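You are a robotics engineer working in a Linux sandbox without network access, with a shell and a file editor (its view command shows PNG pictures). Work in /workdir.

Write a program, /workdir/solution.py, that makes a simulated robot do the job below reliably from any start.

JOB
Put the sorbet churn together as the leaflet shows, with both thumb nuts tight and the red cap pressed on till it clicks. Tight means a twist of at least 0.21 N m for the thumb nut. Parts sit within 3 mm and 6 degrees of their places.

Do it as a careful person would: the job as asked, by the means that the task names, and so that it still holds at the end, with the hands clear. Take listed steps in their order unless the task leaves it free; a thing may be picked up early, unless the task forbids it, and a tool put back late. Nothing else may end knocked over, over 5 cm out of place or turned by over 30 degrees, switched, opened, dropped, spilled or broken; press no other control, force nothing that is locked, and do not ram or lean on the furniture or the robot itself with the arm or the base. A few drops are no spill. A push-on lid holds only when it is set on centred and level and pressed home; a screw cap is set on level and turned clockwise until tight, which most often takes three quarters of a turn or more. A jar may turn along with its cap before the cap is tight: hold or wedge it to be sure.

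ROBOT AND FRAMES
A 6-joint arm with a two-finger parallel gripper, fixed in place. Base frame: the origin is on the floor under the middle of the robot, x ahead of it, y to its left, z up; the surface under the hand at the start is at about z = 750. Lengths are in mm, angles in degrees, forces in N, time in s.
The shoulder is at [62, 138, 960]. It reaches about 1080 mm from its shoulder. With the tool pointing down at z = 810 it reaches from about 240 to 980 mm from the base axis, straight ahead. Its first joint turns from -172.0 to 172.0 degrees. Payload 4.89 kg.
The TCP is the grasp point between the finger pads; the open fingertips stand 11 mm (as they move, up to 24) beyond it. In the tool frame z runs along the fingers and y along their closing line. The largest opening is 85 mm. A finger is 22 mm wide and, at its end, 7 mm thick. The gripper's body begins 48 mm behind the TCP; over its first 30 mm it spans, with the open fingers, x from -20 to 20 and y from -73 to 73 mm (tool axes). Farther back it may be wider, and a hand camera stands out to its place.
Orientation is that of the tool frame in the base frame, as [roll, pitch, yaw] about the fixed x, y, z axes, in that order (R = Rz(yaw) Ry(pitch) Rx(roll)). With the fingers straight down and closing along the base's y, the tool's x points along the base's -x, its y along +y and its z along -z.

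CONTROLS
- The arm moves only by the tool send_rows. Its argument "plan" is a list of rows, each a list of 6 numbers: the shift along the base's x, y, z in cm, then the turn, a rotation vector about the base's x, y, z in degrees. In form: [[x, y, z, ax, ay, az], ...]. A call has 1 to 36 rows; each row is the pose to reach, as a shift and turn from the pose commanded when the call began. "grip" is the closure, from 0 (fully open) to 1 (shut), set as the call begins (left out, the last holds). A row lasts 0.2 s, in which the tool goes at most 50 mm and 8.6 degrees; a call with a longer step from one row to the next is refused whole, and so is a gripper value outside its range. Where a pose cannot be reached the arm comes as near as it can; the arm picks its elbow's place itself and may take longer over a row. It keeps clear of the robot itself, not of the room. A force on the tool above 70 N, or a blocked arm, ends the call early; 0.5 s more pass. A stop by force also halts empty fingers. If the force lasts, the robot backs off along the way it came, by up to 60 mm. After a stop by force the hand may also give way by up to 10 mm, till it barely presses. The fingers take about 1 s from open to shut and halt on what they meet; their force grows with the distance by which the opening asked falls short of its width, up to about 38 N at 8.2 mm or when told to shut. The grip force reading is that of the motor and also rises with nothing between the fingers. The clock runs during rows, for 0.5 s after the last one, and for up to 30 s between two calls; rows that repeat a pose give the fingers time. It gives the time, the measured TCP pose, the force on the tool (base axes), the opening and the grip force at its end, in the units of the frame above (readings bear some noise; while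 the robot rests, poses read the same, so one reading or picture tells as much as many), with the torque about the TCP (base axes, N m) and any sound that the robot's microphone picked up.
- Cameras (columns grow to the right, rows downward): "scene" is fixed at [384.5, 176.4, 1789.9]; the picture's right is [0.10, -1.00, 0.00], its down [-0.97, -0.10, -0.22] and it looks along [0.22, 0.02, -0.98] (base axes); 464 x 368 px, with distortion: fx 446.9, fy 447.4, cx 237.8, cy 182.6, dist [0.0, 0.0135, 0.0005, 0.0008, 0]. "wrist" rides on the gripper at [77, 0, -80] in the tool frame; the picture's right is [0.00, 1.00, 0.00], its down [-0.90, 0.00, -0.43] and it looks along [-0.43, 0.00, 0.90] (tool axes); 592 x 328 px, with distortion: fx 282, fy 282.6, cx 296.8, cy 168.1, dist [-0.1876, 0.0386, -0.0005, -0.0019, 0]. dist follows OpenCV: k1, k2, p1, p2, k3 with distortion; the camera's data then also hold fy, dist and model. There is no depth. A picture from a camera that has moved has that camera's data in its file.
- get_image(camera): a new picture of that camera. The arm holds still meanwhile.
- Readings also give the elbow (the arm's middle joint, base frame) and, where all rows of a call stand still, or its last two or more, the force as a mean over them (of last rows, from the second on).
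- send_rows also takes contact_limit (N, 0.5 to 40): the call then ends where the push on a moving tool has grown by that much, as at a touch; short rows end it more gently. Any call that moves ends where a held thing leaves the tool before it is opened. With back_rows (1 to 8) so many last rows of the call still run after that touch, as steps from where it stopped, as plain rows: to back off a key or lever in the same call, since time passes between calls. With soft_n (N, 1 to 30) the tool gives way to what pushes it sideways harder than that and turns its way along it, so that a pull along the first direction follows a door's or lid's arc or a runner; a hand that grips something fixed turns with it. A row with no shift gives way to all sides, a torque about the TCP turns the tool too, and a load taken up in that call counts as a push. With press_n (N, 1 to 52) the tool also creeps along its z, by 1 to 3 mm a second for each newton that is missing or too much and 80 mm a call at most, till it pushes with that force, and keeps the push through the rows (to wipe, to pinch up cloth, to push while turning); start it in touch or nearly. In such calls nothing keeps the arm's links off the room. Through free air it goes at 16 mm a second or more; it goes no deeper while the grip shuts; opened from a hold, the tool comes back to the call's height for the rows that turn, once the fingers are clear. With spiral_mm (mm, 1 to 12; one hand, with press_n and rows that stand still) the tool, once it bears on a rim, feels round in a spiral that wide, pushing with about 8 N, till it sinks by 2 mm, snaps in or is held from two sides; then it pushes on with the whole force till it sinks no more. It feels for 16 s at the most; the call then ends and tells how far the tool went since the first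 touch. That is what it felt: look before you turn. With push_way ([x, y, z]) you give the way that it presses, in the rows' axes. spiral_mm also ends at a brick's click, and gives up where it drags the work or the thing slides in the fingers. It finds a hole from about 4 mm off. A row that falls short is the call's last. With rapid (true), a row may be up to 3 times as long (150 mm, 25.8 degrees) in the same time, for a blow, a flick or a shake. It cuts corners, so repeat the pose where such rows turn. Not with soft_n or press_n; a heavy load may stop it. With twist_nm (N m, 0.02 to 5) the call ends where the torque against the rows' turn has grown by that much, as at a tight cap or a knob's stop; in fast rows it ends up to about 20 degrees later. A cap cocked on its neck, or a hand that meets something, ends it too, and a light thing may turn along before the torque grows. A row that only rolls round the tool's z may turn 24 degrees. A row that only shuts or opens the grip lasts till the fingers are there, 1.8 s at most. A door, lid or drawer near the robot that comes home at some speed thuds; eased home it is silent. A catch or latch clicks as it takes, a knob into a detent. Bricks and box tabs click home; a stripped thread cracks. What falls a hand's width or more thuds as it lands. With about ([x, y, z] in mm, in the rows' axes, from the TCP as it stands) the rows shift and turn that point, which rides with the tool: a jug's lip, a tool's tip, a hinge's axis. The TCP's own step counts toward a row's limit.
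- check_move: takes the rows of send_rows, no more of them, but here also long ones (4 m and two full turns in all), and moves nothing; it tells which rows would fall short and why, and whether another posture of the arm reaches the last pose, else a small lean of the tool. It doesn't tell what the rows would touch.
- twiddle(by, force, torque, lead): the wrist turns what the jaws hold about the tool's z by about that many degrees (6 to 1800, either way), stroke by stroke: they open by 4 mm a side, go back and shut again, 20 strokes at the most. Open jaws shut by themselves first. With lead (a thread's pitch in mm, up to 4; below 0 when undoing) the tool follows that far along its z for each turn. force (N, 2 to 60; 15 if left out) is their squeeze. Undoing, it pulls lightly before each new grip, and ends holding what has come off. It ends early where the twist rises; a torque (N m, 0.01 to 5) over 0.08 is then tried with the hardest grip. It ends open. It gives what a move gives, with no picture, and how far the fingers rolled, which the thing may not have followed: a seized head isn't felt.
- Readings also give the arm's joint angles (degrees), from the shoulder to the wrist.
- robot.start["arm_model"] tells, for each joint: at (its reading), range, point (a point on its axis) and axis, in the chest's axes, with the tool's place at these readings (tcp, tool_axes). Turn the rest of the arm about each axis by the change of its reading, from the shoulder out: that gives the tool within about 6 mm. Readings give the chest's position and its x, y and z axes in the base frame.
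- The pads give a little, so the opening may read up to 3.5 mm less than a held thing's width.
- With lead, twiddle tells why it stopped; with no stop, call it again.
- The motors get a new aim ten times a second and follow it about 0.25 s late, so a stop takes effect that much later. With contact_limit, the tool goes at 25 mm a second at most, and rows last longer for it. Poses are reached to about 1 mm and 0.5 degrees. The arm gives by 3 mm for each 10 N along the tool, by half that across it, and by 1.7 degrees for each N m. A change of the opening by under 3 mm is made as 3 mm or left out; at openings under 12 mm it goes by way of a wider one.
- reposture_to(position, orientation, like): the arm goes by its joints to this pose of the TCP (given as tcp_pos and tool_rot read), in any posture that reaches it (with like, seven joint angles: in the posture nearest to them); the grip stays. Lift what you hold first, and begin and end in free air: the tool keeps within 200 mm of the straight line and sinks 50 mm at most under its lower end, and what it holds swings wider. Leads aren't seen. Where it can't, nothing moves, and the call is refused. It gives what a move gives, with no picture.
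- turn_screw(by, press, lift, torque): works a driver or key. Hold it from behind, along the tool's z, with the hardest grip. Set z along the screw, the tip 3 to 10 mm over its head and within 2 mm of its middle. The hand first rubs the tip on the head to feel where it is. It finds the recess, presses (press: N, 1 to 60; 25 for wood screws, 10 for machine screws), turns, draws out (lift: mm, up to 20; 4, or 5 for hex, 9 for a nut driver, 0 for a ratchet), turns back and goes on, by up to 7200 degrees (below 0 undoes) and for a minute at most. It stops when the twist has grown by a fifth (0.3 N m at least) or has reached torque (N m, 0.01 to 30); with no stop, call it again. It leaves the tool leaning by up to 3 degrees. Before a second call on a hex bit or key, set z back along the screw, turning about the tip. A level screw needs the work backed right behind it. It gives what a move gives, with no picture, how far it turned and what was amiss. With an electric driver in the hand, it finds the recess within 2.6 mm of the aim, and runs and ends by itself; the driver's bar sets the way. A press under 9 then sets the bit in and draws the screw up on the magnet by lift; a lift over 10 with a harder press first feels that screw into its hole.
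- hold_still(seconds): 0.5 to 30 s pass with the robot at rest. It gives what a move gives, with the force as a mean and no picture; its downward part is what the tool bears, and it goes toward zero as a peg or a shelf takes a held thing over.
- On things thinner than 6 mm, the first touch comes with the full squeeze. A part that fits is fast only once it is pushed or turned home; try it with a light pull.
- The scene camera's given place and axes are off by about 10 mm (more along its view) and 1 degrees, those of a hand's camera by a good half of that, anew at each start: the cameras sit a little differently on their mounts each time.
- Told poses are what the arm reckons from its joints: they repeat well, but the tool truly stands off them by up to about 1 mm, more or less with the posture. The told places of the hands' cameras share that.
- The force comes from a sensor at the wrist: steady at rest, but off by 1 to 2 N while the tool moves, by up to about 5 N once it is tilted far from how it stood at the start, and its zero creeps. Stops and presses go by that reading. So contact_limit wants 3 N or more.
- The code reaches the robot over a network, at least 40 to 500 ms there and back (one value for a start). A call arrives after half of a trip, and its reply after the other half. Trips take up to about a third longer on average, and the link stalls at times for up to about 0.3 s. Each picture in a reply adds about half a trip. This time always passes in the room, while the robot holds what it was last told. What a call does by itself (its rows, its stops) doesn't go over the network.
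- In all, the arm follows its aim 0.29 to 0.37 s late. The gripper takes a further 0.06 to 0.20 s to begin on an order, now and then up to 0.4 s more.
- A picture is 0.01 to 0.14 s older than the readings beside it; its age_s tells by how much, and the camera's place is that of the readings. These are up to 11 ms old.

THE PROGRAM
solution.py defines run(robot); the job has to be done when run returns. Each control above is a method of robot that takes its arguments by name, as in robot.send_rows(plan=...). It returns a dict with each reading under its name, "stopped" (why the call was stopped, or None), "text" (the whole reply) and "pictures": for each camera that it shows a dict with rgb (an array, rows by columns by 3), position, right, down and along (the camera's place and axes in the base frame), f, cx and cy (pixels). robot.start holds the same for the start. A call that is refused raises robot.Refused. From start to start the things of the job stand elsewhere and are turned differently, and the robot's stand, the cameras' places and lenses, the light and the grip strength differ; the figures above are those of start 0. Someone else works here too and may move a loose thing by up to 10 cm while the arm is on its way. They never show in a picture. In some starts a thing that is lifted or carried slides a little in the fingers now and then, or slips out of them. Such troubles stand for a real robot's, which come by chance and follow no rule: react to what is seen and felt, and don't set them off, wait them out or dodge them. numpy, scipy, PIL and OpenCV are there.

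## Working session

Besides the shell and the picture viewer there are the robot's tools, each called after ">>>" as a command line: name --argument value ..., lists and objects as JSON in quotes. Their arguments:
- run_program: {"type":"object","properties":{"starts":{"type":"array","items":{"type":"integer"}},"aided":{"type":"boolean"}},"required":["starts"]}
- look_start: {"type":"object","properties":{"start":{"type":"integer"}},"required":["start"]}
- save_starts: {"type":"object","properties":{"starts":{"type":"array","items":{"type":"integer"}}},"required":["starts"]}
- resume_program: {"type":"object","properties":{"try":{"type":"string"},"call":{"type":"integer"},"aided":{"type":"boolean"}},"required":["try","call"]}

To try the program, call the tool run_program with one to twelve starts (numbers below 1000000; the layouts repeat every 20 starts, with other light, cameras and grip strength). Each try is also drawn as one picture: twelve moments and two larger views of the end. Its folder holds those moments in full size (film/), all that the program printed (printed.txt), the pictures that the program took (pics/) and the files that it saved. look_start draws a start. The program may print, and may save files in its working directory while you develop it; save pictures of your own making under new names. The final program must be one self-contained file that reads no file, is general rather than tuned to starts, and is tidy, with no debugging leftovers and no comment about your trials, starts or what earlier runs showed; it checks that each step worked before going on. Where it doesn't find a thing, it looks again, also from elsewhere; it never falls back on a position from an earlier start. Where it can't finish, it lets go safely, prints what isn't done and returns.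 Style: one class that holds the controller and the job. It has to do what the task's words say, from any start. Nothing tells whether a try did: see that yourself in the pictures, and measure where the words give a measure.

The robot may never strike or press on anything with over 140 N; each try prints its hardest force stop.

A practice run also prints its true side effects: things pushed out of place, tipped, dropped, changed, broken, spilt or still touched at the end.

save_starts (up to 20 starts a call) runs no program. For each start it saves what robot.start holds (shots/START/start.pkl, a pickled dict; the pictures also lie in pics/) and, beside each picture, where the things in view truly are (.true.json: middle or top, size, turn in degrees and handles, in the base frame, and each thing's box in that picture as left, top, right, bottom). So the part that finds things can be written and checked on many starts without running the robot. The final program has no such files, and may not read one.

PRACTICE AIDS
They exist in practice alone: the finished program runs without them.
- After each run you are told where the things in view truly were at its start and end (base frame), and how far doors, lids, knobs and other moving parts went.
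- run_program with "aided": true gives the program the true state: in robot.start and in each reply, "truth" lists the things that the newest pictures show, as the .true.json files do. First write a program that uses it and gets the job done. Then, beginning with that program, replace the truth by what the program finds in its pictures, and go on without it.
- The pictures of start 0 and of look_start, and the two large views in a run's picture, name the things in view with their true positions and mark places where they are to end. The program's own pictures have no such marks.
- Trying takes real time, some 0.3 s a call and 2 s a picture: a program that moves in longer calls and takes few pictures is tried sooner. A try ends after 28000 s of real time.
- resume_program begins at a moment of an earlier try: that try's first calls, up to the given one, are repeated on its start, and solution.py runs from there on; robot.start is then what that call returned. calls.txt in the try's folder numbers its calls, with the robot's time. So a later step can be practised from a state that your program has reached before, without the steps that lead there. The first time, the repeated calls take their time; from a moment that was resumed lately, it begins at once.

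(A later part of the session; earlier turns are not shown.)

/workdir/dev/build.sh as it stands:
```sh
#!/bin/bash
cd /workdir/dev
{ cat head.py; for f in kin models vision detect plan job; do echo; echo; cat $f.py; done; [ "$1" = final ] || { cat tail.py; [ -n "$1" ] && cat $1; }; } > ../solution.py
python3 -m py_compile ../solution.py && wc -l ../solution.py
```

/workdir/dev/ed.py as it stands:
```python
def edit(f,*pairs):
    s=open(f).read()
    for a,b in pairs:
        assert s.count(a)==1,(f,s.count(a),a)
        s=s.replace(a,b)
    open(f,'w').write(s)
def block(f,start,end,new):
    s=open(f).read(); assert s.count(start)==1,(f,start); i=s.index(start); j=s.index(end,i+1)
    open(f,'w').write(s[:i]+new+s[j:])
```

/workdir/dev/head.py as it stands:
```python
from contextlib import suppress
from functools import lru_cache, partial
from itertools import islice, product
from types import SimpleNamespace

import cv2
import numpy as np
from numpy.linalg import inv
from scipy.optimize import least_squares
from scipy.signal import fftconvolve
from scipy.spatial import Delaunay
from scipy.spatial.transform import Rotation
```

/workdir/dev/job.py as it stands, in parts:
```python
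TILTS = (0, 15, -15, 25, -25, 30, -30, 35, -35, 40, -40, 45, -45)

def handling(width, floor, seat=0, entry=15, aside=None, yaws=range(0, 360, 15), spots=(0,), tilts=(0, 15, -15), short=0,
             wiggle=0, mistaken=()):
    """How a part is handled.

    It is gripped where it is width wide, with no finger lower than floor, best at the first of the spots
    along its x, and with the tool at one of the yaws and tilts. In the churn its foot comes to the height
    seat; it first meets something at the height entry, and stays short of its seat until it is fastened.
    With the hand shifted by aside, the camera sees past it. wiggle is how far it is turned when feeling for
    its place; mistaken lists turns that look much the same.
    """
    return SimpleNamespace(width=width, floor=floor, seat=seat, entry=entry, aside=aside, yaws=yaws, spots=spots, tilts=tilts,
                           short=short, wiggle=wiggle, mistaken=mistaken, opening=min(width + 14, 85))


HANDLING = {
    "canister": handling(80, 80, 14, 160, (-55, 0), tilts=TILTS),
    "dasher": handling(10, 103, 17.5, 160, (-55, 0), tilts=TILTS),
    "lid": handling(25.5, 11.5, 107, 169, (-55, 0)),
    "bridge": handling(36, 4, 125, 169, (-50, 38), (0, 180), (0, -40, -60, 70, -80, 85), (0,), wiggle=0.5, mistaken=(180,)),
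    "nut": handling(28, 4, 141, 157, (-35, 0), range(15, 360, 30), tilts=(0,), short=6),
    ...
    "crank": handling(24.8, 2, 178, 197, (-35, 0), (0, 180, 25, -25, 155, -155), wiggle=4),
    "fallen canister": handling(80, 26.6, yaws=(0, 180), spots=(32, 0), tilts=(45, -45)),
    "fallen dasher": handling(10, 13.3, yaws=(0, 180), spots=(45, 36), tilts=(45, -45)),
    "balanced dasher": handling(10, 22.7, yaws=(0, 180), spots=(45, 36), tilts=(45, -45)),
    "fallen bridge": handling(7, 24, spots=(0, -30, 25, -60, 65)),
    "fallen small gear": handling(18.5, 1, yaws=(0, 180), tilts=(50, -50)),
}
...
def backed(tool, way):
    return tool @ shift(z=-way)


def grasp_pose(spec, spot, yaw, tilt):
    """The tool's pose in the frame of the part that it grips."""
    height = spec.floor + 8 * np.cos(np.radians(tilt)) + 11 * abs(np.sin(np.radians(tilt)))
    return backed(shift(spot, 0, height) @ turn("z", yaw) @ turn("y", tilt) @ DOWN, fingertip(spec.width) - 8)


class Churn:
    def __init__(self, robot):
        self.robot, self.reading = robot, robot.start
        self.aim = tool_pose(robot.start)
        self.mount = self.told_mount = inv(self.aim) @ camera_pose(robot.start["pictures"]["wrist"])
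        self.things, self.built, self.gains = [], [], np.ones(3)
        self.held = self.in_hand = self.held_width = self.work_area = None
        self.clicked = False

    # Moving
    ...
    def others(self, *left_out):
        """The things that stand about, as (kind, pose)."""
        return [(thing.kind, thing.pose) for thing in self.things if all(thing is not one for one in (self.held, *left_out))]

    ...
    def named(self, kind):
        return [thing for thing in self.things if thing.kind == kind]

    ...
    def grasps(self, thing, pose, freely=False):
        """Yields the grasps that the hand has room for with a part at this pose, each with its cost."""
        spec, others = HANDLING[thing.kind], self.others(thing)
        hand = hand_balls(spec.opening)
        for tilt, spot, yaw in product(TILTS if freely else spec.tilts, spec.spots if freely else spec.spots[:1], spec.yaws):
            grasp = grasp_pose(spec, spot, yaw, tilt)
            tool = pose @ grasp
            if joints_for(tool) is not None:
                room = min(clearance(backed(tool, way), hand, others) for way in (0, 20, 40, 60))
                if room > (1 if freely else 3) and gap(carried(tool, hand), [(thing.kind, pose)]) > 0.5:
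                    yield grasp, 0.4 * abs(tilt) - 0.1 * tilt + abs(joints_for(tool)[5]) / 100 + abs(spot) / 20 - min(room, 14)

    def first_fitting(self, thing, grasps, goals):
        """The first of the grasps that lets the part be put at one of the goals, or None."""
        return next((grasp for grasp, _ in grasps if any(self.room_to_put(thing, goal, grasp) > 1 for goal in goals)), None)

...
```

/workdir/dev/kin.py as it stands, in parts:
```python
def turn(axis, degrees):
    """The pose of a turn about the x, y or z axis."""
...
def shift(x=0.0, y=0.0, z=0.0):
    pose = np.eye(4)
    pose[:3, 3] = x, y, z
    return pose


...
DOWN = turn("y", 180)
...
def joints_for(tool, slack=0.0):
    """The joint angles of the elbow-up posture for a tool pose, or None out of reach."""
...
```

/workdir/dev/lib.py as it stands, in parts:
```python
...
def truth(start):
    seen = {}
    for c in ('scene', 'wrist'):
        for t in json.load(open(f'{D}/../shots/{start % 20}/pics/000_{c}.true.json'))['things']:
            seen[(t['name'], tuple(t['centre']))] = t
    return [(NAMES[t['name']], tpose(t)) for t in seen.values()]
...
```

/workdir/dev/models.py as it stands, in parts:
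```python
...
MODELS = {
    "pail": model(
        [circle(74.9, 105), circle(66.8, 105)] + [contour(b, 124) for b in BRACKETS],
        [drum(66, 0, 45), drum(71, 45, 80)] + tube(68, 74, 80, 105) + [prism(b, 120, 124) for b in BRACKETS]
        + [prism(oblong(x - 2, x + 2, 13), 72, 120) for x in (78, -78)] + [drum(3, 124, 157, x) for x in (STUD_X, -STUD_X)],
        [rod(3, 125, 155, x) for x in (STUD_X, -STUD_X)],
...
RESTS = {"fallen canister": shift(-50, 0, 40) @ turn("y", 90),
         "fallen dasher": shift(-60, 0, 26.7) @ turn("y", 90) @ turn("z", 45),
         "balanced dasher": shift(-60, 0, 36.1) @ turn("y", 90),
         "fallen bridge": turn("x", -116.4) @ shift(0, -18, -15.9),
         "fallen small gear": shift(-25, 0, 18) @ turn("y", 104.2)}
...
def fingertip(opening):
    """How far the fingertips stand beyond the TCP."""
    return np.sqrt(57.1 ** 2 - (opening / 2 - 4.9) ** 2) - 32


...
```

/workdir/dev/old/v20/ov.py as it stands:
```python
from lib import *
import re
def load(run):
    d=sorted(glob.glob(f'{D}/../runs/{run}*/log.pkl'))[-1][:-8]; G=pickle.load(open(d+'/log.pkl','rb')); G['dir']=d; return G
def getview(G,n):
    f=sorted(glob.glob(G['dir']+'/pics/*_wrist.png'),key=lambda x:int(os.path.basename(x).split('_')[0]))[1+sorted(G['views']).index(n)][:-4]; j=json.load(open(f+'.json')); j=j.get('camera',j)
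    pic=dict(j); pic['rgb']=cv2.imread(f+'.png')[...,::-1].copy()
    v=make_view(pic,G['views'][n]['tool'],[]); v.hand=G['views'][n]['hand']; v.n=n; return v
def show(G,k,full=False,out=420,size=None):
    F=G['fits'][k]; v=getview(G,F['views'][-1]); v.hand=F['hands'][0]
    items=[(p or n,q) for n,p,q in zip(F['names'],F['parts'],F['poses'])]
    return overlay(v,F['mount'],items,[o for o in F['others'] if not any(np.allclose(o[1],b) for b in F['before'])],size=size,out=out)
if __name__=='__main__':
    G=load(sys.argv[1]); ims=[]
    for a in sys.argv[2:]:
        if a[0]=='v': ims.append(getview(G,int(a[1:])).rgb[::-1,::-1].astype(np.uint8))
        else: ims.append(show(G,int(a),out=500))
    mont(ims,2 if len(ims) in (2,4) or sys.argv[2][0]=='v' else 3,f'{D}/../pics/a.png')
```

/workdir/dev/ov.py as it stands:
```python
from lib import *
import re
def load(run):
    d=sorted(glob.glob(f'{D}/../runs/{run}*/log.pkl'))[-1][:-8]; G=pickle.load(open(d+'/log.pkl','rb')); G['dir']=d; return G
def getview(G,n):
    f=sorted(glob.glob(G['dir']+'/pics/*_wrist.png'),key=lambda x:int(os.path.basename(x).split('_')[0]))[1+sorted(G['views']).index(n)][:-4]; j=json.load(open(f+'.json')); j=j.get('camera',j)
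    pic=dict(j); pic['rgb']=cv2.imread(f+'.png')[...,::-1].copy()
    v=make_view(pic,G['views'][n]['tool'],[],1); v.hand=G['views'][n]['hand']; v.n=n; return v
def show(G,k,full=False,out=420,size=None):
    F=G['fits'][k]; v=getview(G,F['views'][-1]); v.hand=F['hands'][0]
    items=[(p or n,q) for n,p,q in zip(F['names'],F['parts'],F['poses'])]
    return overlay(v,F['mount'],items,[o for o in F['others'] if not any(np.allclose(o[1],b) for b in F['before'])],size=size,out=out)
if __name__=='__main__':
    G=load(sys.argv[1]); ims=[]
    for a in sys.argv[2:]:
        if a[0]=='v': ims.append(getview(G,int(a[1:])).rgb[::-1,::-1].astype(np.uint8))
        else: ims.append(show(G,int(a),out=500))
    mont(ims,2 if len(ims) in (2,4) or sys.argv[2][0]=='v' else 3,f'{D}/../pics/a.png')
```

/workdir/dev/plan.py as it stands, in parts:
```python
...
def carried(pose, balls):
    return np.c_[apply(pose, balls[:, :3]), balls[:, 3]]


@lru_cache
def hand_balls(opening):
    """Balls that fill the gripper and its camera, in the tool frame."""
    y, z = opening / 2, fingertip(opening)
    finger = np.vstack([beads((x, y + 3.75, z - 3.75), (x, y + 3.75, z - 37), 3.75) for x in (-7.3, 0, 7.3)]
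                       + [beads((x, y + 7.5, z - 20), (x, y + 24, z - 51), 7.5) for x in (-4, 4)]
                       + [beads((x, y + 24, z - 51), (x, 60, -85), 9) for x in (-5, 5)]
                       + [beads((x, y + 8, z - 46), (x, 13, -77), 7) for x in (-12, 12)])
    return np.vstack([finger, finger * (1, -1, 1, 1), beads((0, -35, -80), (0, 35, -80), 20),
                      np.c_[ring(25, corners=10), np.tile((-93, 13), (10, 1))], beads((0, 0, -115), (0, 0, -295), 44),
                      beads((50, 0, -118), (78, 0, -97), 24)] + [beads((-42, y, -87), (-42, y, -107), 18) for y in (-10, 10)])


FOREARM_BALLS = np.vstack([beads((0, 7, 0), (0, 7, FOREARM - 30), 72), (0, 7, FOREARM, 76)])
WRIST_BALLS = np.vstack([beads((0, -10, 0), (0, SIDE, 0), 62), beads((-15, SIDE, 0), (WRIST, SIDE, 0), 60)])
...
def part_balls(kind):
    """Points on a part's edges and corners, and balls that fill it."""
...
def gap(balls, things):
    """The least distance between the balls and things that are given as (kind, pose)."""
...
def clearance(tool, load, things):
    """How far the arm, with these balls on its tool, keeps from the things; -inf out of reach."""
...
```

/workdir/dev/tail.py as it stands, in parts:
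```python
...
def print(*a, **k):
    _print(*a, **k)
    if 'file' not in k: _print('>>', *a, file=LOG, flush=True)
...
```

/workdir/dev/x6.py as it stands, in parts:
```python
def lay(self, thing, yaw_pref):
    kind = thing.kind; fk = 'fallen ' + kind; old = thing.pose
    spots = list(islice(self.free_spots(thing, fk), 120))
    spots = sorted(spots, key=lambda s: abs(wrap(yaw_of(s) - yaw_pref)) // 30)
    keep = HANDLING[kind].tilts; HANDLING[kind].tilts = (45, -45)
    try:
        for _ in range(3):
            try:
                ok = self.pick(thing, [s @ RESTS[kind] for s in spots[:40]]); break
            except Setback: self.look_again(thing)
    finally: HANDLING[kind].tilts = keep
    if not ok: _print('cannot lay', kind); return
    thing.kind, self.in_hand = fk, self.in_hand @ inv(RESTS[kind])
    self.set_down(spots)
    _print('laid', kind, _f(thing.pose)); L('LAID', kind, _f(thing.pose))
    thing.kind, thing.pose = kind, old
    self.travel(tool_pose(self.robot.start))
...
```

```bash
cd /workdir/dev; ./lg 032_start88 '== pick' 'Trying' 190 | head -24
```

```text
== pick fallen small gear
== pick fallen small gear
#28 2r[0,0,0] {'grip': 0.62} p=407.5,-281.1,886.0 r=-180.0,0.1,145.3 F=-0.6,0.6,1.2 T=-0.11,-0.10,0.02 w=32.3
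#30 20r[334.2,267.0,150.0,-4.4,13.5,68.5]  p=742.0,-14.7,1035.5 r=-175.6,-12.7,-146.3 F=0.4,0.6,1.1 T=-0.04,0.03,0.00 w=32.3
#31 20r[-11.8,521.0,-203.0,-9.9,9.4,60.7]  p=729.9,505.9,833.2 r=-179.7,-25.0,-84.2 F=1.3,0.3,2.3 T=0.11,0.18,-0.10 w=32.3
#32 1r[0,0,0]  p=729.9,505.9,833.4 r=-179.6,-25.0,-84.2 F=1.3,0.2,2.3 T=0.12,0.19,-0.10 w=32.3
fit15 fallen small gear v[33] 734.4 473.9 750.0 0.0 0.0 -84.9 d=0.8,-0.3,0,0,0,-1.0 s=0.42
fit16 fallen small gear v[33] 734.4 473.8 750.0 0.0 0.0 -85.0 d=0.0,-0.2,0,0,0,-0.1 s=0.46
#34 3r[2.0,-6.8,-13.6,0,0,-1.1]  p=731.7,499.8,819.6 r=179.8,-25.1,-84.9 F=0.6,0.7,2.2 T=0.06,0.10,-0.07 w=32.3
fit17 fallen small gear v[35] 734.1 474.5 750.0 0.0 0.0 -85.1 d=-0.3,-0.3,0,0,0,-0.1 s=0.50
fit18 fallen small gear v[33, 35] 734.3 474.1 750.0 0.0 0.0 -85.1 d=0.2,-0.4,0,0,0,-0.0 s=0.45
#36 2r[-0.1,0.3,0,0,0,-0.2]  p=731.7,499.8,819.7 r=179.8,-25.1,-84.9 F=1.1,0.4,2.2 T=0.08,0.15,-0.08 w=32.3
#37 3r[0.2,0.2,-0.3,0.1,-0.1,-0.1]  p=732.5,500.1,819.6 r=-179.8,-25.0,-85.5 F=1.6,0.3,2.5 T=0.13,0.21,-0.14 w=32.3
#38 3r[-0.1,0,-0.2,0,0.1,0.1]  p=732.7,499.9,818.7 r=-179.8,-25.0,-85.5 F=1.4,0.4,1.9 T=0.06,0.18,-0.10 w=32.3
#39 3r[-0.2,0.1,0.1,0,0,0.1]  p=731.9,500.3,819.0 r=-179.8,-25.0,-85.0 F=1.7,-0.3,1.7 T=0.15,0.20,-0.14 w=32.3
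#40 16r[1.6,-18.9,-40.8] cl6 p=733.3,481.4,778.1 r=-179.8,-25.0,-85.0 F=1.2,0.4,2.3 T=0.08,0.15,-0.09 w=32.3
#41 2r[0,0,0] {'grip': 0.9} p=733.3,481.5,778.3 r=-179.8,-25.0,-85.0 F=1.7,0.7,2.8 T=0.08,0.15,-0.09 w=24.5
== let_go
#43 2r[0,0,0] {'grip': 0.62} p=733.3,481.5,778.3 r=-179.8,-25.0,-85.0 F=1.1,0.4,2.4 T=0.10,0.14,-0.07 w=32.6
#45 9r[-1.6,18.9,40.8]  p=732.1,500.7,818.8 r=-179.8,-25.0,-85.0 F=1.9,0,1.5 T=0.10,0.25,-0.16 w=32.6
>> Trying again: the fingers missed the fallen small gear.
== pick fallen small gear
== pick fallen small gear
#65 2r[0,0,0] {'grip': 0.62} p=699.8,-59.9,1045.8 r=179.9,0,-179.9 F=-0.4,0.4,0.6 T=-0.09,-0.04,0.02 w=32.6
```

```bash
cd /workdir/dev; cat > e.py <<'E'
from ed import *
edit('job.py',
('''        hand = hand_balls(spec.opening)
        for tilt, spot''','''        hand, closed = hand_balls(spec.opening), hand_balls(spec.width + 4)
        for tilt, spot'''),
('gap(carried(tool, hand), [(thing.kind, pose)]) > 0.5:','gap(carried(tool, np.vstack([hand, closed])), [(thing.kind, pose)]) > 0.5:'),
('handling(18.5, 1, yaws=(0, 180), tilts=(50, -50))','handling(18.5, 1, yaws=(0, 180), spots=(1, 8), tilts=(50, -50))'))
E
python3 e.py; cat > t37.py <<'E'
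from lib import *
for kind,spec in HANDLING.items():
    ok=[];old=[]
    for tilt,spot,yaw in product(sorted(set(TILTS)|set(spec.tilts)),spec.spots,spec.yaws):
        g=grasp_pose(spec,spot,yaw,tilt); a,b=[gap(carried(g,hand_balls(o)),[(kind,np.eye(4))]) for o in (spec.opening,spec.width+4)]
        if a>.5: old.append((tilt,spot,yaw))
        if min(a,b)>.5: ok.append((tilt,spot,yaw))
    lost=sorted({(t,s) for t,s,y in set(old)-set(ok)})
    print(kind,len(old),len(ok),lost[:14], 'own tilts ok:',sorted({t for t,s,y in ok if t in spec.tilts and s==spec.spots[0]}))
    if kind=='fallen small gear': print(sorted({(t,s) for t,s,y in ok if y==0}))
E
python3 t37.py
```

```text
canister 312 312 [] own tilts ok: [-45, -40, -35, -30, -25, -15, 0, 15, 25, 30, 35, 40, 45]
dasher 312 240 [(-40, 0), (-35, 0), (-30, 0), (-25, 0), (-15, 0), (0, 0), (15, 0), (25, 0), (30, 0), (35, 0), (40, 0)] own tilts ok: [-45, -40, -35, -30, -25, -15, 0, 15, 25, 30, 35, 40, 45]
lid 312 312 [] own tilts ok: [-15, 0, 15]
bridge 152 152 [] own tilts ok: [0]
nut 156 156 [] own tilts ok: [0]
large gear 208 208 [] own tilts ok: [-15, 0, 15]
cap 312 312 [] own tilts ok: [-15, 0, 15]
small gear 104 104 [] own tilts ok: [-15, 0, 15]
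crank 66 66 [] own tilts ok: [-15, 0, 15]
fallen canister 48 44 [(-45, 0), (45, 0)] own tilts ok: [-45, 45]
fallen dasher 28 28 [] own tilts ok: [-45, 45]
balanced dasher 46 44 [(-35, 36), (35, 36)] own tilts ok: [-45, 45]
fallen bridge 10 10 [] own tilts ok: []
fallen small gear 60 50 [(-50, 1), (-50, 8), (-45, 1), (-40, 1), (-35, 1), (35, 1), (40, 1), (45, 1), (50, 1), (50, 8)] own tilts ok: [-50, 50]
[(-45, 8), (-40, 8), (-35, 8), (-30, 1), (-30, 8), (-25, 1), (-25, 8), (-15, 1), (-15, 8), (0, 1), (0, 8), (15, 1), (15, 8), (25, 1), (25, 8), (30, 1), (30, 8), (35, 1), (35, 8), (40, 1), (40, 8), (45, 1), (45, 8), (50, 1), (50, 8)]
```

```bash
cd /workdir/dev; cat > t38.py <<'E'
from lib import *
spec=HANDLING['dasher']
for yaw in (0,15,30,45):
    g=grasp_pose(spec,0,yaw,0); b=carried(g,hand_balls(14)); d=np.array([gap(x[None],[('dasher',np.eye(4))]) for x in b]); print(yaw,d.min().round(2),b[d.argmin()].round(1))
E
python3 t38.py
```

```text
0 1.93 [  0.   10.8 106.8   3.8]
15 2.0 [ -2.8  10.4 106.8   3.8]
30 -0.09 [ 10.7 -10.6 123.    7.5]
45 0.55 [ -7.6   7.6 125.3   3.8]
```

```bash
cd /workdir/dev; cat > e.py <<'E'
from ed import *
edit('head.py',('from scipy.spatial.transform','from scipy.spatial.distance import cdist\nfrom scipy.spatial.transform'))
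edit('job.py',
('''class Churn:
''','''@lru_cache
def clean_grasps(kind, freely):
    """The usual grasps of a part, or all, in which nothing but the pads meets it; each with its cost."""
    spec, grasps = HANDLING[kind], []
    for tilt, spot, yaw in product(TILTS if freely else spec.tilts, spec.spots if freely else spec.spots[:1], spec.yaws):
        grasp = grasp_pose(spec, spot, yaw, tilt)
        opened, closing = (carried(grasp, hand_balls(opening)) for opening in (spec.opening, spec.width + 4))
        if gap(opened, [(kind, np.eye(4))]) > 0.5 and np.all(cdist(MODELS[kind].edges[:, :3], closing[:, :3]) > closing[:, 3]):
            grasps.append((grasp, 0.4 * abs(tilt) - 0.1 * tilt + abs(spot) / 20))
    return grasps


class Churn:
'''))
block('job.py','''        spec, others = HANDLING[thing.kind], self.others(thing)
        hand, closed''','    def first_fitting','''        hand, others = hand_balls(HANDLING[thing.kind].opening), self.others(thing)
        for grasp, cost in clean_grasps(thing.kind, freely):
            joints = joints_for(pose @ grasp)
            if joints is not None:
                room = min(clearance(backed(pose @ grasp, way), hand, others) for way in (0, 20, 40, 60))
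                if room > (1 if freely else 3):
                    yield grasp, cost + abs(joints[5]) / 100 - min(room, 14)

''')
E
python3 e.py; cat > t37.py <<'E'
from lib import *
for kind,spec in HANDLING.items(): print(kind,len(clean_grasps(kind,False)),len(spec.tilts)*len(spec.yaws),len(clean_grasps(kind,True)),end='; ')
print([(round(g[0,3]),round(np.degrees(np.arcsin(g[0,2])))) for g,c in clean_grasps('fallen small gear',True) if g[1,1]>0])
E
python3 t37.py; ./build.sh x7.py
```

```text
canister 312 312 312; dasher 312 312 312; lid 72 72 312; bridge 2 2 152; nut 12 12 156; large gear 48 48 208; cap 72 72 312; small gear 24 24 104; crank 18 18 66; fallen canister 2 4 48; fallen dasher 2 4 28; balanced dasher 3 4 46; fallen bridge 0 72 10; fallen small gear 2 4 38; [(1, 0), (8, 0), (5, -15), (12, -15), (-3, 15), (4, 15), (8, -25), (15, -25), (1, 25), (9, -30), (16, -30), (0, 30), (11, -35), (18, -35), (-2, 35), (12, -40), (19, -40), (13, -45), (20, -45)]
1586 ../solution.py
```

>>> resume_program --try "031_start88" --call 353

```text
start 88: the program ran to its end; ended at 1268 s after 151 calls; force stops 0; side effects: none; picture: runs/033_start88/film.png
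truly, at the start (base frame, mm): churn pail middle [804.0, 375.0, 828.0], turned -84.0 degrees; churn canister middle [898.0, 554.0, 800.0], turned -120.0 degrees; churn dasher middle [771.0, 666.0, 825.0], turned -80.0 degrees; canister lid middle [637.0, 606.0, 762.0], turned -96.0 degrees; gear bridge middle [613.0, 315.0, 773.0], turned 100.0 degrees; large gear middle [810.0, 187.0, 760.0], turned -83.0 degrees; small gear middle [711.0, 136.0, 778.0], turned -15.0 degrees; churn crank middle [592.0, 111.0, 772.0], turned -96.0 degrees; thumb nut middle [679.0, 484.0, 758.0], turned 62.0 degrees; thumb nut middle [844.0, 10.0, 758.0], turned 37.0 degrees; shaft cap middle [880.0, 233.0, 757.0], turned 12.0 degrees
truly, at the end (base frame, mm): churn pail middle [803.0, 375.0, 828.0], turned -84.0 degrees; churn canister middle [803.0, 376.0, 814.0], turned -42.0 degrees; canister lid middle [803.0, 376.0, 869.0], turned -105.0 degrees; gear bridge middle [803.0, 376.0, 898.0], turned 96.0 degrees; large gear middle [803.0, 377.0, 901.0], turned 5.0 degrees; small gear middle [799.0, 421.0, 919.0], turned 95.0 degrees; churn crank middle [797.0, 448.0, 949.0], turned 95.0 degrees; thumb nut middle [794.0, 463.0, 899.0], turned 115.0 degrees; thumb nut middle [813.0, 288.0, 899.0], turned 57.0 degrees; shaft cap middle [803.0, 376.0, 918.0], turned -163.0 degrees
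The churn is put together.
```

```bash
cd /workdir/dev; python3 mkres.py 031_start87 84 canister dasher && ./build.sh x7.py
```

```text
1586 ../solution.py
```

>>> resume_program --try "031_start87" --call 84

```text
start 87: the program ran to its end; ended at 752 s after 201 calls; force stops 0; side effects: none; picture: runs/034_start87/film.png
truly, at the start (base frame, mm): churn pail middle [815.0, 281.0, 828.0], turned -90.0 degrees; churn canister middle [968.0, 491.0, 800.0], turned -22.0 degrees; churn dasher middle [646.0, 280.0, 825.0], turned 158.0 degrees; canister lid middle [765.0, 472.0, 762.0], turned -13.0 degrees; gear bridge middle [625.0, -37.0, 773.0], turned 86.0 degrees; large gear middle [849.0, 103.0, 760.0], turned 92.0 degrees; small gear middle [727.0, -50.0, 778.0], turned 83.0 degrees; churn crank middle [735.0, 124.0, 772.0], turned -172.0 degrees; thumb nut middle [708.0, 43.0, 758.0], turned -72.0 degrees; thumb nut middle [728.0, -133.0, 758.0], turned -179.0 degrees; shaft cap middle [864.0, -16.0, 757.0], turned -57.0 degrees
truly, at the end (base frame, mm): churn pail middle [815.0, 281.0, 828.0], turned -90.0 degrees; churn canister middle [815.0, 282.0, 814.0], turned -45.0 degrees; churn dasher middle [815.0, 282.0, 843.0], turned 178.0 degrees; canister lid middle [765.0, 472.0, 762.0], turned -13.0 degrees; gear bridge middle [625.0, -37.0, 773.0], turned 86.0 degrees; large gear middle [849.0, 103.0, 760.0], turned 92.0 degrees; small gear middle [727.0, -50.0, 778.0], turned 83.0 degrees; churn crank middle [735.0, 124.0, 772.0], turned -172.0 degrees; thumb nut middle [728.0, -133.0, 758.0], turned -179.0 degrees; shaft cap middle [864.0, -16.0, 757.0], turned -57.0 degrees; leaflet middle [1021.0, 121.0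, 883.0], turned -93.0 degrees
Trying again: the canister is not where it was.
Not done: test over. Not fitted: bridge, lid, large gear, crank, cap, nut, nut, small gear.
```

```bash
cd /workdir/dev; grep -E "^(==|>>|fit[0-9]+ canister|HEIGHT)" ../runs/034_start87/log.txt | sed -n '/look_at_seat/,$p' | cut -c1-130 | head -24; python3 mkres.py 031_start89 76 dasher dasher && ./build.sh x7.py
```

```text
== look_at_seat canister
== close_views
fit164 canister v[120, 122, 124] 815.4 281.7 764.0 0.0 0.0 89.7 d=0.2,-0.2,-1.0,0.0,0.0,0.0 s=0.95
== pick canister
fit165 canister v[128] 815.5 281.5 764.0 0.0 0.0 89.7 d=0.2,-0.2,0.0,0.0,0.0,0.0 s=0.92
fit166 canister v[128] 815.5 281.5 764.0 0.0 0.0 89.7 d=0.0,-0.0,0.0,0.0,0.0,0.0 s=0.92
fit167 canister v[130] 815.4 281.5 764.0 0.0 0.0 89.7 d=-0.1,-0.0,0.0,0.0,0.0,0.0 s=0.90
fit168 canister v[128, 130] 815.4 281.5 764.0 0.0 0.0 89.7 d=0.0,0.0,0.0,0.0,0.0,0.0 s=0.93
== draw_out
== bring pail
== insert
HEIGHT canister -0.1,0.8,0.0,0.1,0.2,-0.1
== let_go
== check_seated canister
fit177 canister v[164] 815.1 282.5 764.2 0.0 0.0 74.6 d=0.2,0.0,0.2,0.0,0.0,0.0 s=0.90
== fit_part dasher pail
== pick dasher
== bring pail
== insert
HEIGHT dasher 0.2,0.6,0.3,0.2,0.1,-0.0
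== let_go
== check_seated dasher
>> Not done: test over. Not fitted: bridge, lid, large gear, crank, cap, nut, nut, small gear.
== leave
1586 ../solution.py
```

>>> resume_program --try "031_start89" --call 76

```text
start 89: the program ran to its end; ended at 255 s after 23 calls; force stops 0; side effects: none; picture: runs/035_start89/film.png
truly, at the start (base frame, mm): churn pail middle [752.0, 377.0, 828.0], turned -93.0 degrees; churn canister middle [768.0, 543.0, 800.0], turned 92.0 degrees; churn dasher middle [878.0, 552.0, 825.0], turned 64.0 degrees; canister lid middle [573.0, 645.0, 762.0], turned 57.0 degrees; gear bridge middle [577.0, 465.0, 773.0], turned -113.0 degrees; large gear middle [600.0, 231.0, 760.0], turned -78.0 degrees; small gear middle [621.0, 66.0, 778.0], turned 145.0 degrees; churn crank middle [728.0, 42.0, 772.0], turned 175.0 degrees; thumb nut middle [806.0, 129.0, 758.0], turned -100.0 degrees; thumb nut middle [742.0, 195.0, 758.0], turned -26.0 degrees; shaft cap middle [739.0, 108.0, 757.0], turned 28.0 degrees
truly, at the end (base frame, mm): churn pail middle [752.0, 377.0, 828.0], turned -93.0 degrees; churn canister middle [752.0, 377.0, 814.0], turned 59.0 degrees; churn dasher middle [909.0, 629.0, 786.0], turned -118.0 degrees; canister lid middle [573.0, 645.0, 762.0], turned 57.0 degrees; gear bridge middle [577.0, 465.0, 773.0], turned -113.0 degrees; large gear middle [600.0, 231.0, 760.0], turned -78.0 degrees; churn crank middle [728.0, 42.0, 772.0], turned 175.0 degrees; thumb nut middle [742.0, 195.0, 758.0], turned -26.0 degrees; leaflet middle [971.0, 210.0, 883.0], turned -90.0 degrees
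Not done: the balanced dasher cannot be gripped where it stands. Not fitted: bridge, lid, large gear, crank, cap, nut, nut, small gear, balanced dasher.
```

```bash
cd /workdir/dev; cat > t39.py <<'E'
from lib import *
rng=np.random.default_rng(0)
res={}
for kind,lk,dist in (('canister','fallen canister',90),('dasher','fallen dasher',85)):
    tot=bad=0; lay=[]
    for s in range(20):
        T=[t for t in truth(s) if t[0]!='leaflet']
        if not any(k==kind for k,_ in T) or not any(k=='pail' for k,_ in T): continue
        c=Churn.__new__(Churn); c.held=None
        c.things=[SimpleNamespace(kind=k,pose=p) for k,p in T if not(kind=='dasher' and k=='canister')]
        th=c.named(kind)[0]; p0=th.pose[:2,3].copy(); pail=c.named('pail')[0].pose[:2,3]; th.kind=lk; b=0;n=0
        for i in range(24):
            d=pail-p0; at=p0+d/np.linalg.norm(d)*rng.uniform(0,50); a=rng.uniform(0,360)
            pose=shift(*at,750)@turn('z',a)@shift(dist)
            if gap(carried(pose,part_balls(lk)),c.others(th))<0: continue
            n+=1
            if next(c.grasps(th,pose,True),None) is None: b+=1
        tot+=n;bad+=b;lay.append((s,p0.round().astype(int).tolist(),b,n))
    print(kind,bad,tot,[l for l in lay if l[2]])
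E
python3 t39.py
```

```text
canister 80 323 [(0, [870, 458], 2, 17), (2, [779, 437], 1, 6), (3, [816, 518], 2, 22), (4, [846, 532], 4, 22), (6, [747, 568], 1, 7), (7, [968, 491], 19, 24), (8, [898, 554], 13, 14), (9, [768, 543], 2, 11), (10, [769, 423], 1, 14), (12, [672, 281], 1, 10), (14, [905, 478], 15, 17), (15, [890, 422], 2, 19), (16, [886, 438], 2, 22), (18, [879, 569], 14, 23), (19, [815, 414], 1, 17)]
dasher 179 430 [(0, [755, 528], 7, 24), (1, [805, 491], 10, 24), (2, [907, 502], 18, 24), (3, [663, 551], 6, 18), (4, [690, 524], 9, 24), (5, [769, 633], 15, 24), (6, [723, 687], 15, 19), (7, [646, 280], 1, 18), (8, [771, 666], 17, 23), (9, [878, 552], 20, 22), (10, [675, 560], 9, 24), (11, [766, 523], 11, 24), (12, [809, 379], 5, 24), (14, [599, 509], 2, 19), (15, [825, 549], 16, 22), (16, [701, 459], 2, 16), (17, [724, 334], 3, 18), (18, [698, 455], 3, 18), (19, [768, 539], 10, 24)]
```

```bash
cd /workdir/dev; cat > t39.py <<'E'
from lib import *
def opts(kind,spec,tilts,rolls):
    out=[]; ax=spec.floor+13.4
    for t,s,y,r in product(tilts,spec.spots,spec.yaws,rolls):
        g=shift(z=ax)@turn('x',r)@shift(z=-ax)@grasp_pose(spec,s,y,t); o,c=[carried(g,hand_balls(w)) for w in (spec.opening,spec.width+4)]
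        if np.min(o[:,2]-o[:,3])>1 and gap(o,[(kind,np.eye(4))])>.5 and np.all(cdist(MODELS[kind].edges[:,:3],c[:,:3])>c[:,3]): out.append((g,spec.opening))
    return out
T0=(0,15,-15,30,-30,45,-45); T1=T0+(60,-60,70,-70)
H=HANDLING; pad=handling(53.3,38,yaws=(0,180),spots=(-48,-15))
can2=handling(80, 26.6, yaws=(0, 180), spots=(32, 0,-32))
V={'canister':{'spots':opts('fallen canister',can2,T0,(0,)),'roll':opts('fallen canister',can2,T0,(0,20,-20,35,-35)),'roll+tilt':opts('fallen canister',can2,T1,(0,20,-20,35,-35))},
   'dasher':{'roll':opts('fallen dasher',H['fallen dasher'],T0,(0,25,-25,45,-45)),'roll+tilt':opts('fallen dasher',H['fallen dasher'],T1,(0,25,-25,45,-45)),'pad':opts('fallen dasher',pad,T1,(0,))}}
V['dasher']['all']=V['dasher']['roll+tilt']+V['dasher']['pad']
for kind,lk,dist in (('canister','fallen canister',90),('dasher','fallen dasher',85)):
    rng=np.random.default_rng(0); tot=0; bad={k:0 for k in V[kind]}; far={k:0 for k in V[kind]}
    for s in range(20):
        T=[t for t in truth(s) if t[0]!='leaflet']
        if not any(k==kind for k,_ in T) or not any(k=='pail' for k,_ in T): continue
        others=[t for t in T if t[0] not in (kind,'canister')]; p0=dict(T)[kind][:2,3]; pail=dict(T)['pail'][:2,3]
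        for i in range(24):
            d=pail-p0; at=p0+d/np.linalg.norm(d)*rng.uniform(0,50); pose=shift(*at,750)@turn('z',rng.uniform(0,360))@shift(dist)
            if gap(carried(pose,part_balls(lk)),others)<0: continue
            tot+=1
            for name,G in V[kind].items():
                R=[(g,o) for g,o in G if joints_for(pose@g) is not None]
                far[name]+=not R
                bad[name]+=not any(all(clearance(backed(pose@g,w),hand_balls(o),others)>1 for w in (0,20,40,60)) for g,o in R)
    print(kind,tot,bad,'far',far,{k:len(v) for k,v in V[kind].items()})
E
time python3 t39.py
```

```text
canister 323 {'spots': 67, 'roll': 31, 'roll+tilt': 31} far {'spots': 34, 'roll': 3, 'roll+tilt': 2} {'spots': 38, 'roll': 182, 'roll+tilt': 206}
dasher 428 {'roll': 49, 'roll+tilt': 48, 'pad': 36, 'all': 14} far {'roll': 10, 'roll+tilt': 10, 'pad': 19, 'all': 0} {'roll': 94, 'roll+tilt': 106, 'pad': 38, 'all': 144}
real	0m38.053s
user	0m38.132s
sys	0m0.096s
```

```bash
cd /workdir/dev; cat > e.py <<'E'
from ed import *
block('job.py','def handling(','HANDLING = {','''def handling(width, floor, seat=0, entry=15, aside=None, yaws=range(0, 360, 15), spots=(0,), tilts=(0, 15, -15), rolls=(0,),
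             short=0, wiggle=0, mistaken=()):
    """How a part is handled.

    It is gripped where it is width wide, with no finger lower than floor, at the first of the spots along its x
    and with the tool at one of the yaws and tilts; at need also at the other spots, and rolled about a lying part.
    In the churn its foot comes to the height seat; it first meets something at the height entry, and stays short
    of its seat until it is fastened. With the hand shifted by aside, the camera sees past it. wiggle is how far
    it is turned when feeling for its place; mistaken lists turns that look much the same.
    """
    return SimpleNamespace(width=width, floor=floor, seat=seat, entry=entry, aside=aside, yaws=yaws, spots=spots, tilts=tilts,
                           rolls=rolls, short=short, wiggle=wiggle, mistaken=mistaken, opening=min(width + 14, 85))


''')
edit('job.py',
('spots=(32, 0), tilts=(45, -45))','spots=(32, 0, -32), tilts=(45, -45), rolls=(0, 20, -20, 35, -35))'),
('13.3, yaws=(0, 180), spots=(45, 36), tilts=(45, -45))','13.3, yaws=(0, 180), spots=(45, 36), tilts=(45, -45), rolls=(0, 25, -25, 45, -45))'),
('22.7, yaws=(0, 180), spots=(45, 36), tilts=(45, -45))','22.7, yaws=(0, 180), spots=(45, 36), tilts=(45, -45), rolls=(0, 25, -25, 45, -45))'),
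('''def grasp_pose(spec, spot, yaw, tilt):''','''def grasp_pose(spec, spot, yaw, tilt, roll=0):'''),
('''    return backed(shift(spot, 0, height) @ turn("z", yaw) @ turn("y", tilt) @ DOWN, fingertip(spec.width) - 8)
''','''    axis = shift(z=spec.floor + 13.4)
    pinch = axis @ turn("x", roll) @ inv(axis) @ shift(spot, 0, height) @ turn("z", yaw) @ turn("y", tilt)
    return backed(pinch @ DOWN, fingertip(spec.width) - 8)
'''))
block('job.py','''    for tilt, spot, yaw in product(TILTS if freely''','''    return grasps''','''    choices = (spec.spots, spec.yaws, TILTS, spec.rolls) if freely else (spec.spots[:1], spec.yaws, spec.tilts, (0,))
    for spot, yaw, tilt, roll in product(*choices):
        grasp = grasp_pose(spec, spot, yaw, tilt, roll)
        opened, closing = (carried(grasp, hand_balls(opening)) for opening in (spec.opening, spec.width + 4))
        if (min(gap(opened, [(kind, np.eye(4))]), np.min(opened[:, 2] - opened[:, 3])) > 0.5
                and np.all(cdist(MODELS[kind].edges[:, :3], closing[:, :3]) > closing[:, 3])):
            grasps.append((grasp, 0.4 * (abs(tilt) + abs(roll)) - 0.1 * tilt + abs(spot) / 20))
''')
E
python3 e.py; python3 t37.py | cut -c1-330; ./build.sh x7.py
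```

```text
canister 312 312 312; dasher 312 312 312; lid 72 72 312; bridge 2 2 152; nut 12 12 156; large gear 48 48 208; cap 72 72 312; small gear 24 24 104; crank 18 18 66; fallen canister 2 4 342; fallen dasher 2 4 172; balanced dasher 3 4 154; fallen bridge 0 72 10; fallen small gear 2 4 38; [(1, 0), (5, -15), (-3, 15), (8, -25), (9, -3
1590 ../solution.py
```

>>> resume_program --try "031_start89" --call 76

```text
start 89: the program ran to its end; ended at 255 s after 23 calls; force stops 0; side effects: none; picture: runs/036_start89/film.png
truly, at the start (base frame, mm): churn pail middle [752.0, 377.0, 828.0], turned -93.0 degrees; churn canister middle [768.0, 543.0, 800.0], turned 92.0 degrees; churn dasher middle [878.0, 552.0, 825.0], turned 64.0 degrees; canister lid middle [573.0, 645.0, 762.0], turned 57.0 degrees; gear bridge middle [577.0, 465.0, 773.0], turned -113.0 degrees; large gear middle [600.0, 231.0, 760.0], turned -78.0 degrees; small gear middle [621.0, 66.0, 778.0], turned 145.0 degrees; churn crank middle [728.0, 42.0, 772.0], turned 175.0 degrees; thumb nut middle [806.0, 129.0, 758.0], turned -100.0 degrees; thumb nut middle [742.0, 195.0, 758.0], turned -26.0 degrees; shaft cap middle [739.0, 108.0, 757.0], turned 28.0 degrees
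truly, at the end (base frame, mm): churn pail middle [752.0, 377.0, 828.0], turned -93.0 degrees; churn canister middle [752.0, 377.0, 814.0], turned 59.0 degrees; churn dasher middle [909.0, 629.0, 786.0], turned -118.0 degrees; canister lid middle [573.0, 645.0, 762.0], turned 57.0 degrees; gear bridge middle [577.0, 465.0, 773.0], turned -113.0 degrees; large gear middle [600.0, 231.0, 760.0], turned -78.0 degrees; churn crank middle [728.0, 42.0, 772.0], turned 175.0 degrees; thumb nut middle [742.0, 195.0, 758.0], turned -26.0 degrees; leaflet middle [971.0, 210.0, 883.0], turned -90.0 degrees
Not done: the balanced dasher cannot be gripped where it stands. Not fitted: bridge, lid, large gear, crank, cap, nut, nut, small gear, balanced dasher.
```

```bash
cd /workdir/dev; python3 - <<'E'
s=open('t39.py').read()
i=s.index("V={"); j=s.index("for kind,lk,dist")
s=s[:i]+'''P=lambda sp: handling(53.3,38,yaws=(0,180),spots=sp)
V={'dasher':{'pad':opts('fallen dasher',P((-10,-50,10)),T0,(0,)),'pad60':opts('fallen dasher',P((-10,-50,10)),T1,(0,)),'padroll':opts('fallen dasher',P((-10,-50,10)),T1,(0,15,-15))}}
V['dasher']['all']=V['dasher']['pad']+opts('fallen dasher',H['fallen dasher'],T0,(0,25,-25,45,-45))
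'''+s[j:].replace("('canister','fallen canister',90),('dasher','fallen dasher',85)","('dasher','fallen dasher',85),")
open('t40.py','w').write(s)
E
python3 t40.py
```

```text
dasher 428 {'pad': 35, 'pad60': 34, 'padroll': 4, 'all': 13} far {'pad': 21, 'pad60': 19, 'padroll': 0, 'all': 0} {'pad': 42, 'pad60': 58, 'padroll': 168, 'all': 136}
```

```bash
cd /workdir/dev; sed -i "s/^V={.*/V={'dasher':{'r15':opts('fallen dasher',P((-10,-50,10)),T0,(0,15,-15)),'r20':opts('fallen dasher',P((-10,-50,10)),T0,(0,18,-18))}}/; /^V\['dasher'\]\['all'\]/d" t40.py; python3 t40.py
```

```text
dasher 428 {'r15': 4, 'r20': 4} far {'r15': 0, 'r20': 0} {'r15': 126, 'r20': 126}
```

```bash
cd /workdir/dev; cat > e.py <<'E'
from ed import *
edit('job.py',
('handling(10, 13.3, yaws=(0, 180), spots=(45, 36), tilts=(45, -45), rolls=(0, 25, -25, 45, -45))','handling(52.3, 38, yaws=(0, 180), spots=(-10, -48, 8), tilts=(45, -45), rolls=(0, 15, -15))'),
('handling(10, 22.7, yaws=(0, 180), spots=(45, 36), tilts=(45, -45), rolls=(0, 25, -25, 45, -45))','handling(71, 22.7, yaws=(0, 180), spots=(-10, -48, 8), tilts=(45, -45), rolls=(0, 15, -15))'))
edit('x6.py',('s @ RESTS[kind] for','s @ RESTS[fk] for'),('inv(RESTS[kind])','inv(RESTS[fk])'))
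E
python3 e.py; python3 t37.py | cut -c150-330; ./build.sh x7.py
```

```text
ank 18 18 66; fallen canister 2 4 342; fallen dasher 4 4 234; balanced dasher 4 4 231; fallen bridge 0 72 10; fallen small gear 2 4 38; [(1, 0), (5, -15), (-3, 15), (8, -25), (9, -3
1590 ../solution.py
```

>>> resume_program --try "031_start89" --call 76

```text
start 89: the program ran to its end; ended at 721 s after 173 calls; force stops 0; side effects: churn dasher is still touched; picture: runs/037_start89/film.png
truly, at the start (base frame, mm): churn pail middle [752.0, 377.0, 828.0], turned -93.0 degrees; churn canister middle [768.0, 543.0, 800.0], turned 92.0 degrees; churn dasher middle [878.0, 552.0, 825.0], turned 64.0 degrees; canister lid middle [573.0, 645.0, 762.0], turned 57.0 degrees; gear bridge middle [577.0, 465.0, 773.0], turned -113.0 degrees; large gear middle [600.0, 231.0, 760.0], turned -78.0 degrees; small gear middle [621.0, 66.0, 778.0], turned 145.0 degrees; churn crank middle [728.0, 42.0, 772.0], turned 175.0 degrees; thumb nut middle [806.0, 129.0, 758.0], turned -100.0 degrees; thumb nut middle [742.0, 195.0, 758.0], turned -26.0 degrees; shaft cap middle [739.0, 108.0, 757.0], turned 28.0 degrees
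truly, at the end (base frame, mm): churn pail middle [752.0, 377.0, 828.0], turned -93.0 degrees; churn canister middle [752.0, 377.0, 814.0], turned 59.0 degrees; churn dasher middle [841.0, 512.0, 1012.0], turned -116.0 degrees; canister lid middle [573.0, 645.0, 762.0], turned 57.0 degrees; gear bridge middle [577.0, 465.0, 773.0], turned -113.0 degrees; large gear middle [600.0, 231.0, 760.0], turned -78.0 degrees; churn crank middle [728.0, 42.0, 772.0], turned 175.0 degrees; thumb nut middle [742.0, 195.0, 758.0], turned -26.0 degrees; leaflet middle [971.0, 210.0, 883.0], turned -90.0 degrees
Trying again: the dasher is not where it was.
Trying again: the dasher is not where it was.
Not done: the dasher is not to be seen. Not fitted: bridge, lid, large gear, crank, cap, nut, nut, small gear, dasher.
```

```bash
cd /workdir/dev; ./lg 037_start89 '== stand_up' 'Trying' 170 | head -70
```

```text
== stand_up balanced dasher
== pick balanced dasher
== pick balanced dasher
#22 2r[0,0,0] {'grip': 0.0} p=700.0,-60.1,1045.3 r=180.0,0.2,179.9 F=-0.1,-0.6,-1.2 T=0.09,0.02,-0.02 w=84.9
#24 20r[136.8,606.1,-121.6,34.1,0.5,-110.9]  p=836.4,546.1,923.8 r=163.7,-24.0,69.7 F=-1.0,-1.1,0.5 T=0.09,-0.08,-0.01 w=84.9
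#25 3r[-0.5,-0.2,-26.5]  p=836.8,545.9,897.1 r=163.7,-24.0,69.7 F=-0.7,-0.2,0.2 T=-0.01,-0.07,-0.05 w=84.9
fit39 balanced dasher v[26] 909.6 623.4 750.0 0.0 0.0 62.6 d=0.4,0,0,0,0,-0.3 s=0.74
fit40 balanced dasher v[26] 909.7 623.4 750.0 0.0 0.0 62.6 d=0.0,0,0,0,0,-0.0 s=0.74
#27 4r[30.2,20.5,-65.7,0,0,-0.3]  p=865.7,566.5,831.1 r=163.7,-24.0,69.7 F=-1.3,-0.3,0.6 T=0.00,-0.12,-0.05 w=84.9
fit41 balanced dasher v[28] 909.4 623.4 750.0 0.0 0.0 62.7 d=-0.2,0,0,0,0,0.1 s=0.67
fit42 balanced dasher v[26, 28] 909.6 623.4 750.0 0.0 0.0 62.8 d=0.1,0,0,0,0,0.1 s=0.67
#29 2r[0.1,-0.1,0,0,0,0.2]  p=866.9,566.1,831.3 r=163.7,-24.0,69.7 F=-1.2,-0.1,0.3 T=-0.03,-0.12,-0.08 w=84.9
#30 16r[18.1,12.1,-39.4] cl6 p=884.4,578.4,791.7 r=163.7,-24.0,69.7 F=-0.8,-0.9,0.3 T=0.07,-0.07,-0.02 w=84.9
#31 2r[0,0,0] {'grip': 0.28} p=884.4,578.3,792.0 r=163.7,-24.0,69.7 F=-1.2,-0.5,0.3 T=0.04,-0.13,-0.06 w=69.8
fit43 whole v[33] 887.9 580.6 784.5 0.0 0.0 -110.6 d=0.1,0,0,0,0,-0.3 s=0.63
fit44 whole v[33] 887.9 580.7 784.2 -0.0 0.1 -110.6 d=0.1,0.1,-0.3,0.1,0,-0.3 s=0.63
#34 6r[0,0,20.0]  p=884.5,578.3,811.4 r=163.7,-23.9,69.7 F=-1.3,-1.1,-1.0 T=0.07,-0.12,-0.03 w=69.8
== set_down
#35 20r[-257.7,-297.6,15.3,-0.1,0.1,60.5]  p=626.7,280.7,827.4 r=163.6,-23.9,130.1 F=-1.6,0.4,-0.4 T=-0.14,-0.19,-0.10 w=69.8
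fit45 whole v[37] 626.5 284.8 819.4 0.1 -0.1 -50.0 d=0.0,0,-0.1,0,0,-0.0 s=0.59
fit46 whole v[37] 626.5 284.9 818.9 0.0 0.1 -50.0 d=0,0.1,-0.6,0.1,0.1,-0.0 s=0.65
#38 2r[0,0,-4.9]  p=626.9,280.7,822.5 r=163.6,-23.9,130.0 F=-1.7,0.8,-0.1 T=-0.21,-0.21,-0.12 w=69.8
#39 20r[0,0,-23.8] cl4 p=627.0,280.9,798.6 r=163.6,-23.9,130.0 F=-1.8,0.3,-0.3 T=-0.14,-0.21,-0.12 w=69.8
#40 13r[0,0,-14.2] cl4 p=627.1,281.1,791.8 r=163.6,-24.0,130.1 F=-1.3,0.7,1.0 T=-0.11,-0.16,-0.09 w=69.8 STOP9 changed by as much as was asked; the commanded pose now lie
== let_go
#41 2r[0,0,0] {'grip': 0.0} p=627.1,281.1,791.7 r=163.6,-24.0,130.1 F=-1.8,0.7,1.1 T=-0.19,-0.22,-0.11 w=85.2
#43 9r[1.7,-21.6,39.4]  p=628.9,259.1,830.9 r=163.6,-24.0,130.1 F=-1.8,0.4,0.0 T=-0.07,-0.18,-0.14 w=85.2
== pick balanced dasher
#44 2r[0,0,0] {'grip': 0.0} p=628.9,259.2,830.8 r=163.6,-24.0,130.1 F=-1.9,0.4,0.0 T=-0.07,-0.22,-0.16 w=85.2
#46 20r[-54.7,67.9,70.7,-31.7,-13.1,113.5]  p=574.2,327.2,901.6 r=-167.5,-14.4,-123.2 F=1.2,-1.8,-1.3 T=0.17,0.14,-0.04 w=85.2
#47 13r[-17.3,66.1,-25.2,-31.8,11.6,58.0]  p=556.8,392.9,876.6 r=-179.8,-45.0,-57.2 F=2.6,-2.7,-0.1 T=0.24,0.27,-0.10 w=85.2
fit47 balanced dasher v[48] 599.7 324.7 750.0 0.0 0.0 123.1 d=0.4,-0.7,0,0,0,0.2 s=0.71
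fit48 balanced dasher v[48] 599.8 324.5 750.0 0.0 0.0 123.1 d=0.1,-0.1,0,0,0,0.0 s=0.66
#49 4r[28.1,-45.4,-53.0,0,0,0.2]  p=584.8,347.6,823.5 r=-179.8,-45.0,-57.3 F=2.7,-2.8,-0.6 T=0.20,0.25,-0.12 w=85.2
fit49 balanced dasher v[50] 600.0 324.6 750.0 0.0 0.0 123.0 d=0.2,0.1,0,0,0,-0.1 s=0.72
fit50 balanced dasher v[48, 50] 599.9 324.6 750.0 0.0 0.0 123.1 d=-0.1,-0.1,0,0,0,0.1 s=0.68
#51 2r[0.1,0.1,0]  p=584.7,347.7,823.6 r=-179.8,-45.0,-57.3 F=2.8,-2.9,-0.7 T=0.19,0.26,-0.12 w=85.2
#52 16r[17.4,-26.7,-31.8] cl6 p=602.7,321.0,791.6 r=-179.8,-45.0,-57.2 F=2.8,-2.8,-0.1 T=0.25,0.29,-0.13 w=85.2
#53 2r[0,0,0] {'grip': 0.28} p=602.6,321.1,791.7 r=-179.8,-45.0,-57.3 F=2.9,-2.4,-0.2 T=0.21,0.29,-0.14 w=71.6
fit51 whole v[55] 605.4 316.2 786.1 0.0 0.1 122.6 d=-0.2,-0.2,0,0,0,-0.2 s=0.56
fit52 whole v[55] 605.2 317.0 784.8 -0.1 0.2 122.6 d=-0.1,0,0.2,0,-0.1,-0.2 s=0.67
SLID 1.6 balanced dasher 0.7 -0.0 -1.4 -0.1 0.1 -0.2
#56 6r[0,0,20.0]  p=602.5,320.8,811.7 r=-179.8,-45.0,-57.2 F=2.9,-2.8,-1.8 T=0.20,0.27,-0.14 w=71.6
== set_down
#57 20r[135.0,173.0,168.6,60.9,-62.6,-76.5]  p=736.8,494.4,979.9 r=-143.9,27.1,-157.3 F=1.8,-2.5,-1.4 T=0.23,0.14,0.04 w=71.6
#58 12r[31.6,59.1,-140.7,28.7,-18.5,-26.9]  p=768.9,552.6,840.0 r=-179.8,45.3,152.9 F=1.3,-2.2,-1.0 T=0.20,0.17,0.09 w=71.6
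fit53 whole v[59] 773.8 550.1 834.4 -0.2 -0.1 -27.4 d=0,0,0,0,0,-0.2 s=0.73
fit54 whole v[59] 773.8 550.1 835.2 -0.2 -0.1 -27.5 d=0,0,0,0,0,-0.3 s=0.75
#60 3r[0,-0.1,-5.0,0,0,0.2]  p=769.4,552.8,834.7 r=-179.8,45.3,153.4 F=1.7,-2.3,-1.3 T=0.20,0.16,0.08 w=71.6
#61 20r[0,0,-23.8] cl4 p=769.2,552.8,811.2 r=-179.8,45.3,153.4 F=1.0,-2.3,-1.0 T=0.20,0.12,0.11 w=71.6
#62 13r[0,0,-14.2] cl4 p=768.6,552.6,806.0 r=-179.9,45.3,153.3 F=1.0,-2.4,0.4 T=0.23,0.11,0.11 w=71.6 STOP8 changed by as much as was asked; the commanded pose now lies o
== let_go
#63 2r[0,0,0] {'grip': 0.72} p=768.6,552.7,806.0 r=-179.8,45.3,153.3 F=0.9,-2.4,0.3 T=0.26,0.10,0.13 w=71.6
#65 9r[-28.4,14.4,31.7]  p=740.9,567.8,837.6 r=-179.8,45.3,153.4 F=2.0,-2.4,-1.6 T=0.18,0.18,0.07 w=71.6
== pick dasher
#66 2r[0,0,0] {'grip': 0.72} p=741.0,567.7,837.6 r=-179.8,45.3,153.4 F=1.8,-2.5,-1.5 T=0.21,0.17,0.08 w=71.6
#68 17r[45.5,-52.0,158.3,46.8,40.1,-40.8]  p=785.9,515.3,995.9 r=-180.0,-15.0,107.9 F=-1.7,0.1,-1.9 T=0.02,-0.20,-0.07 w=71.6
fit55 dasher v[69] 769.7 548.3 750.0 0.0 0.0 -19.8 d=-0.2,0,0,0,0,-0.5 s=0.15
>> Trying again: the dasher is not where it was.
```

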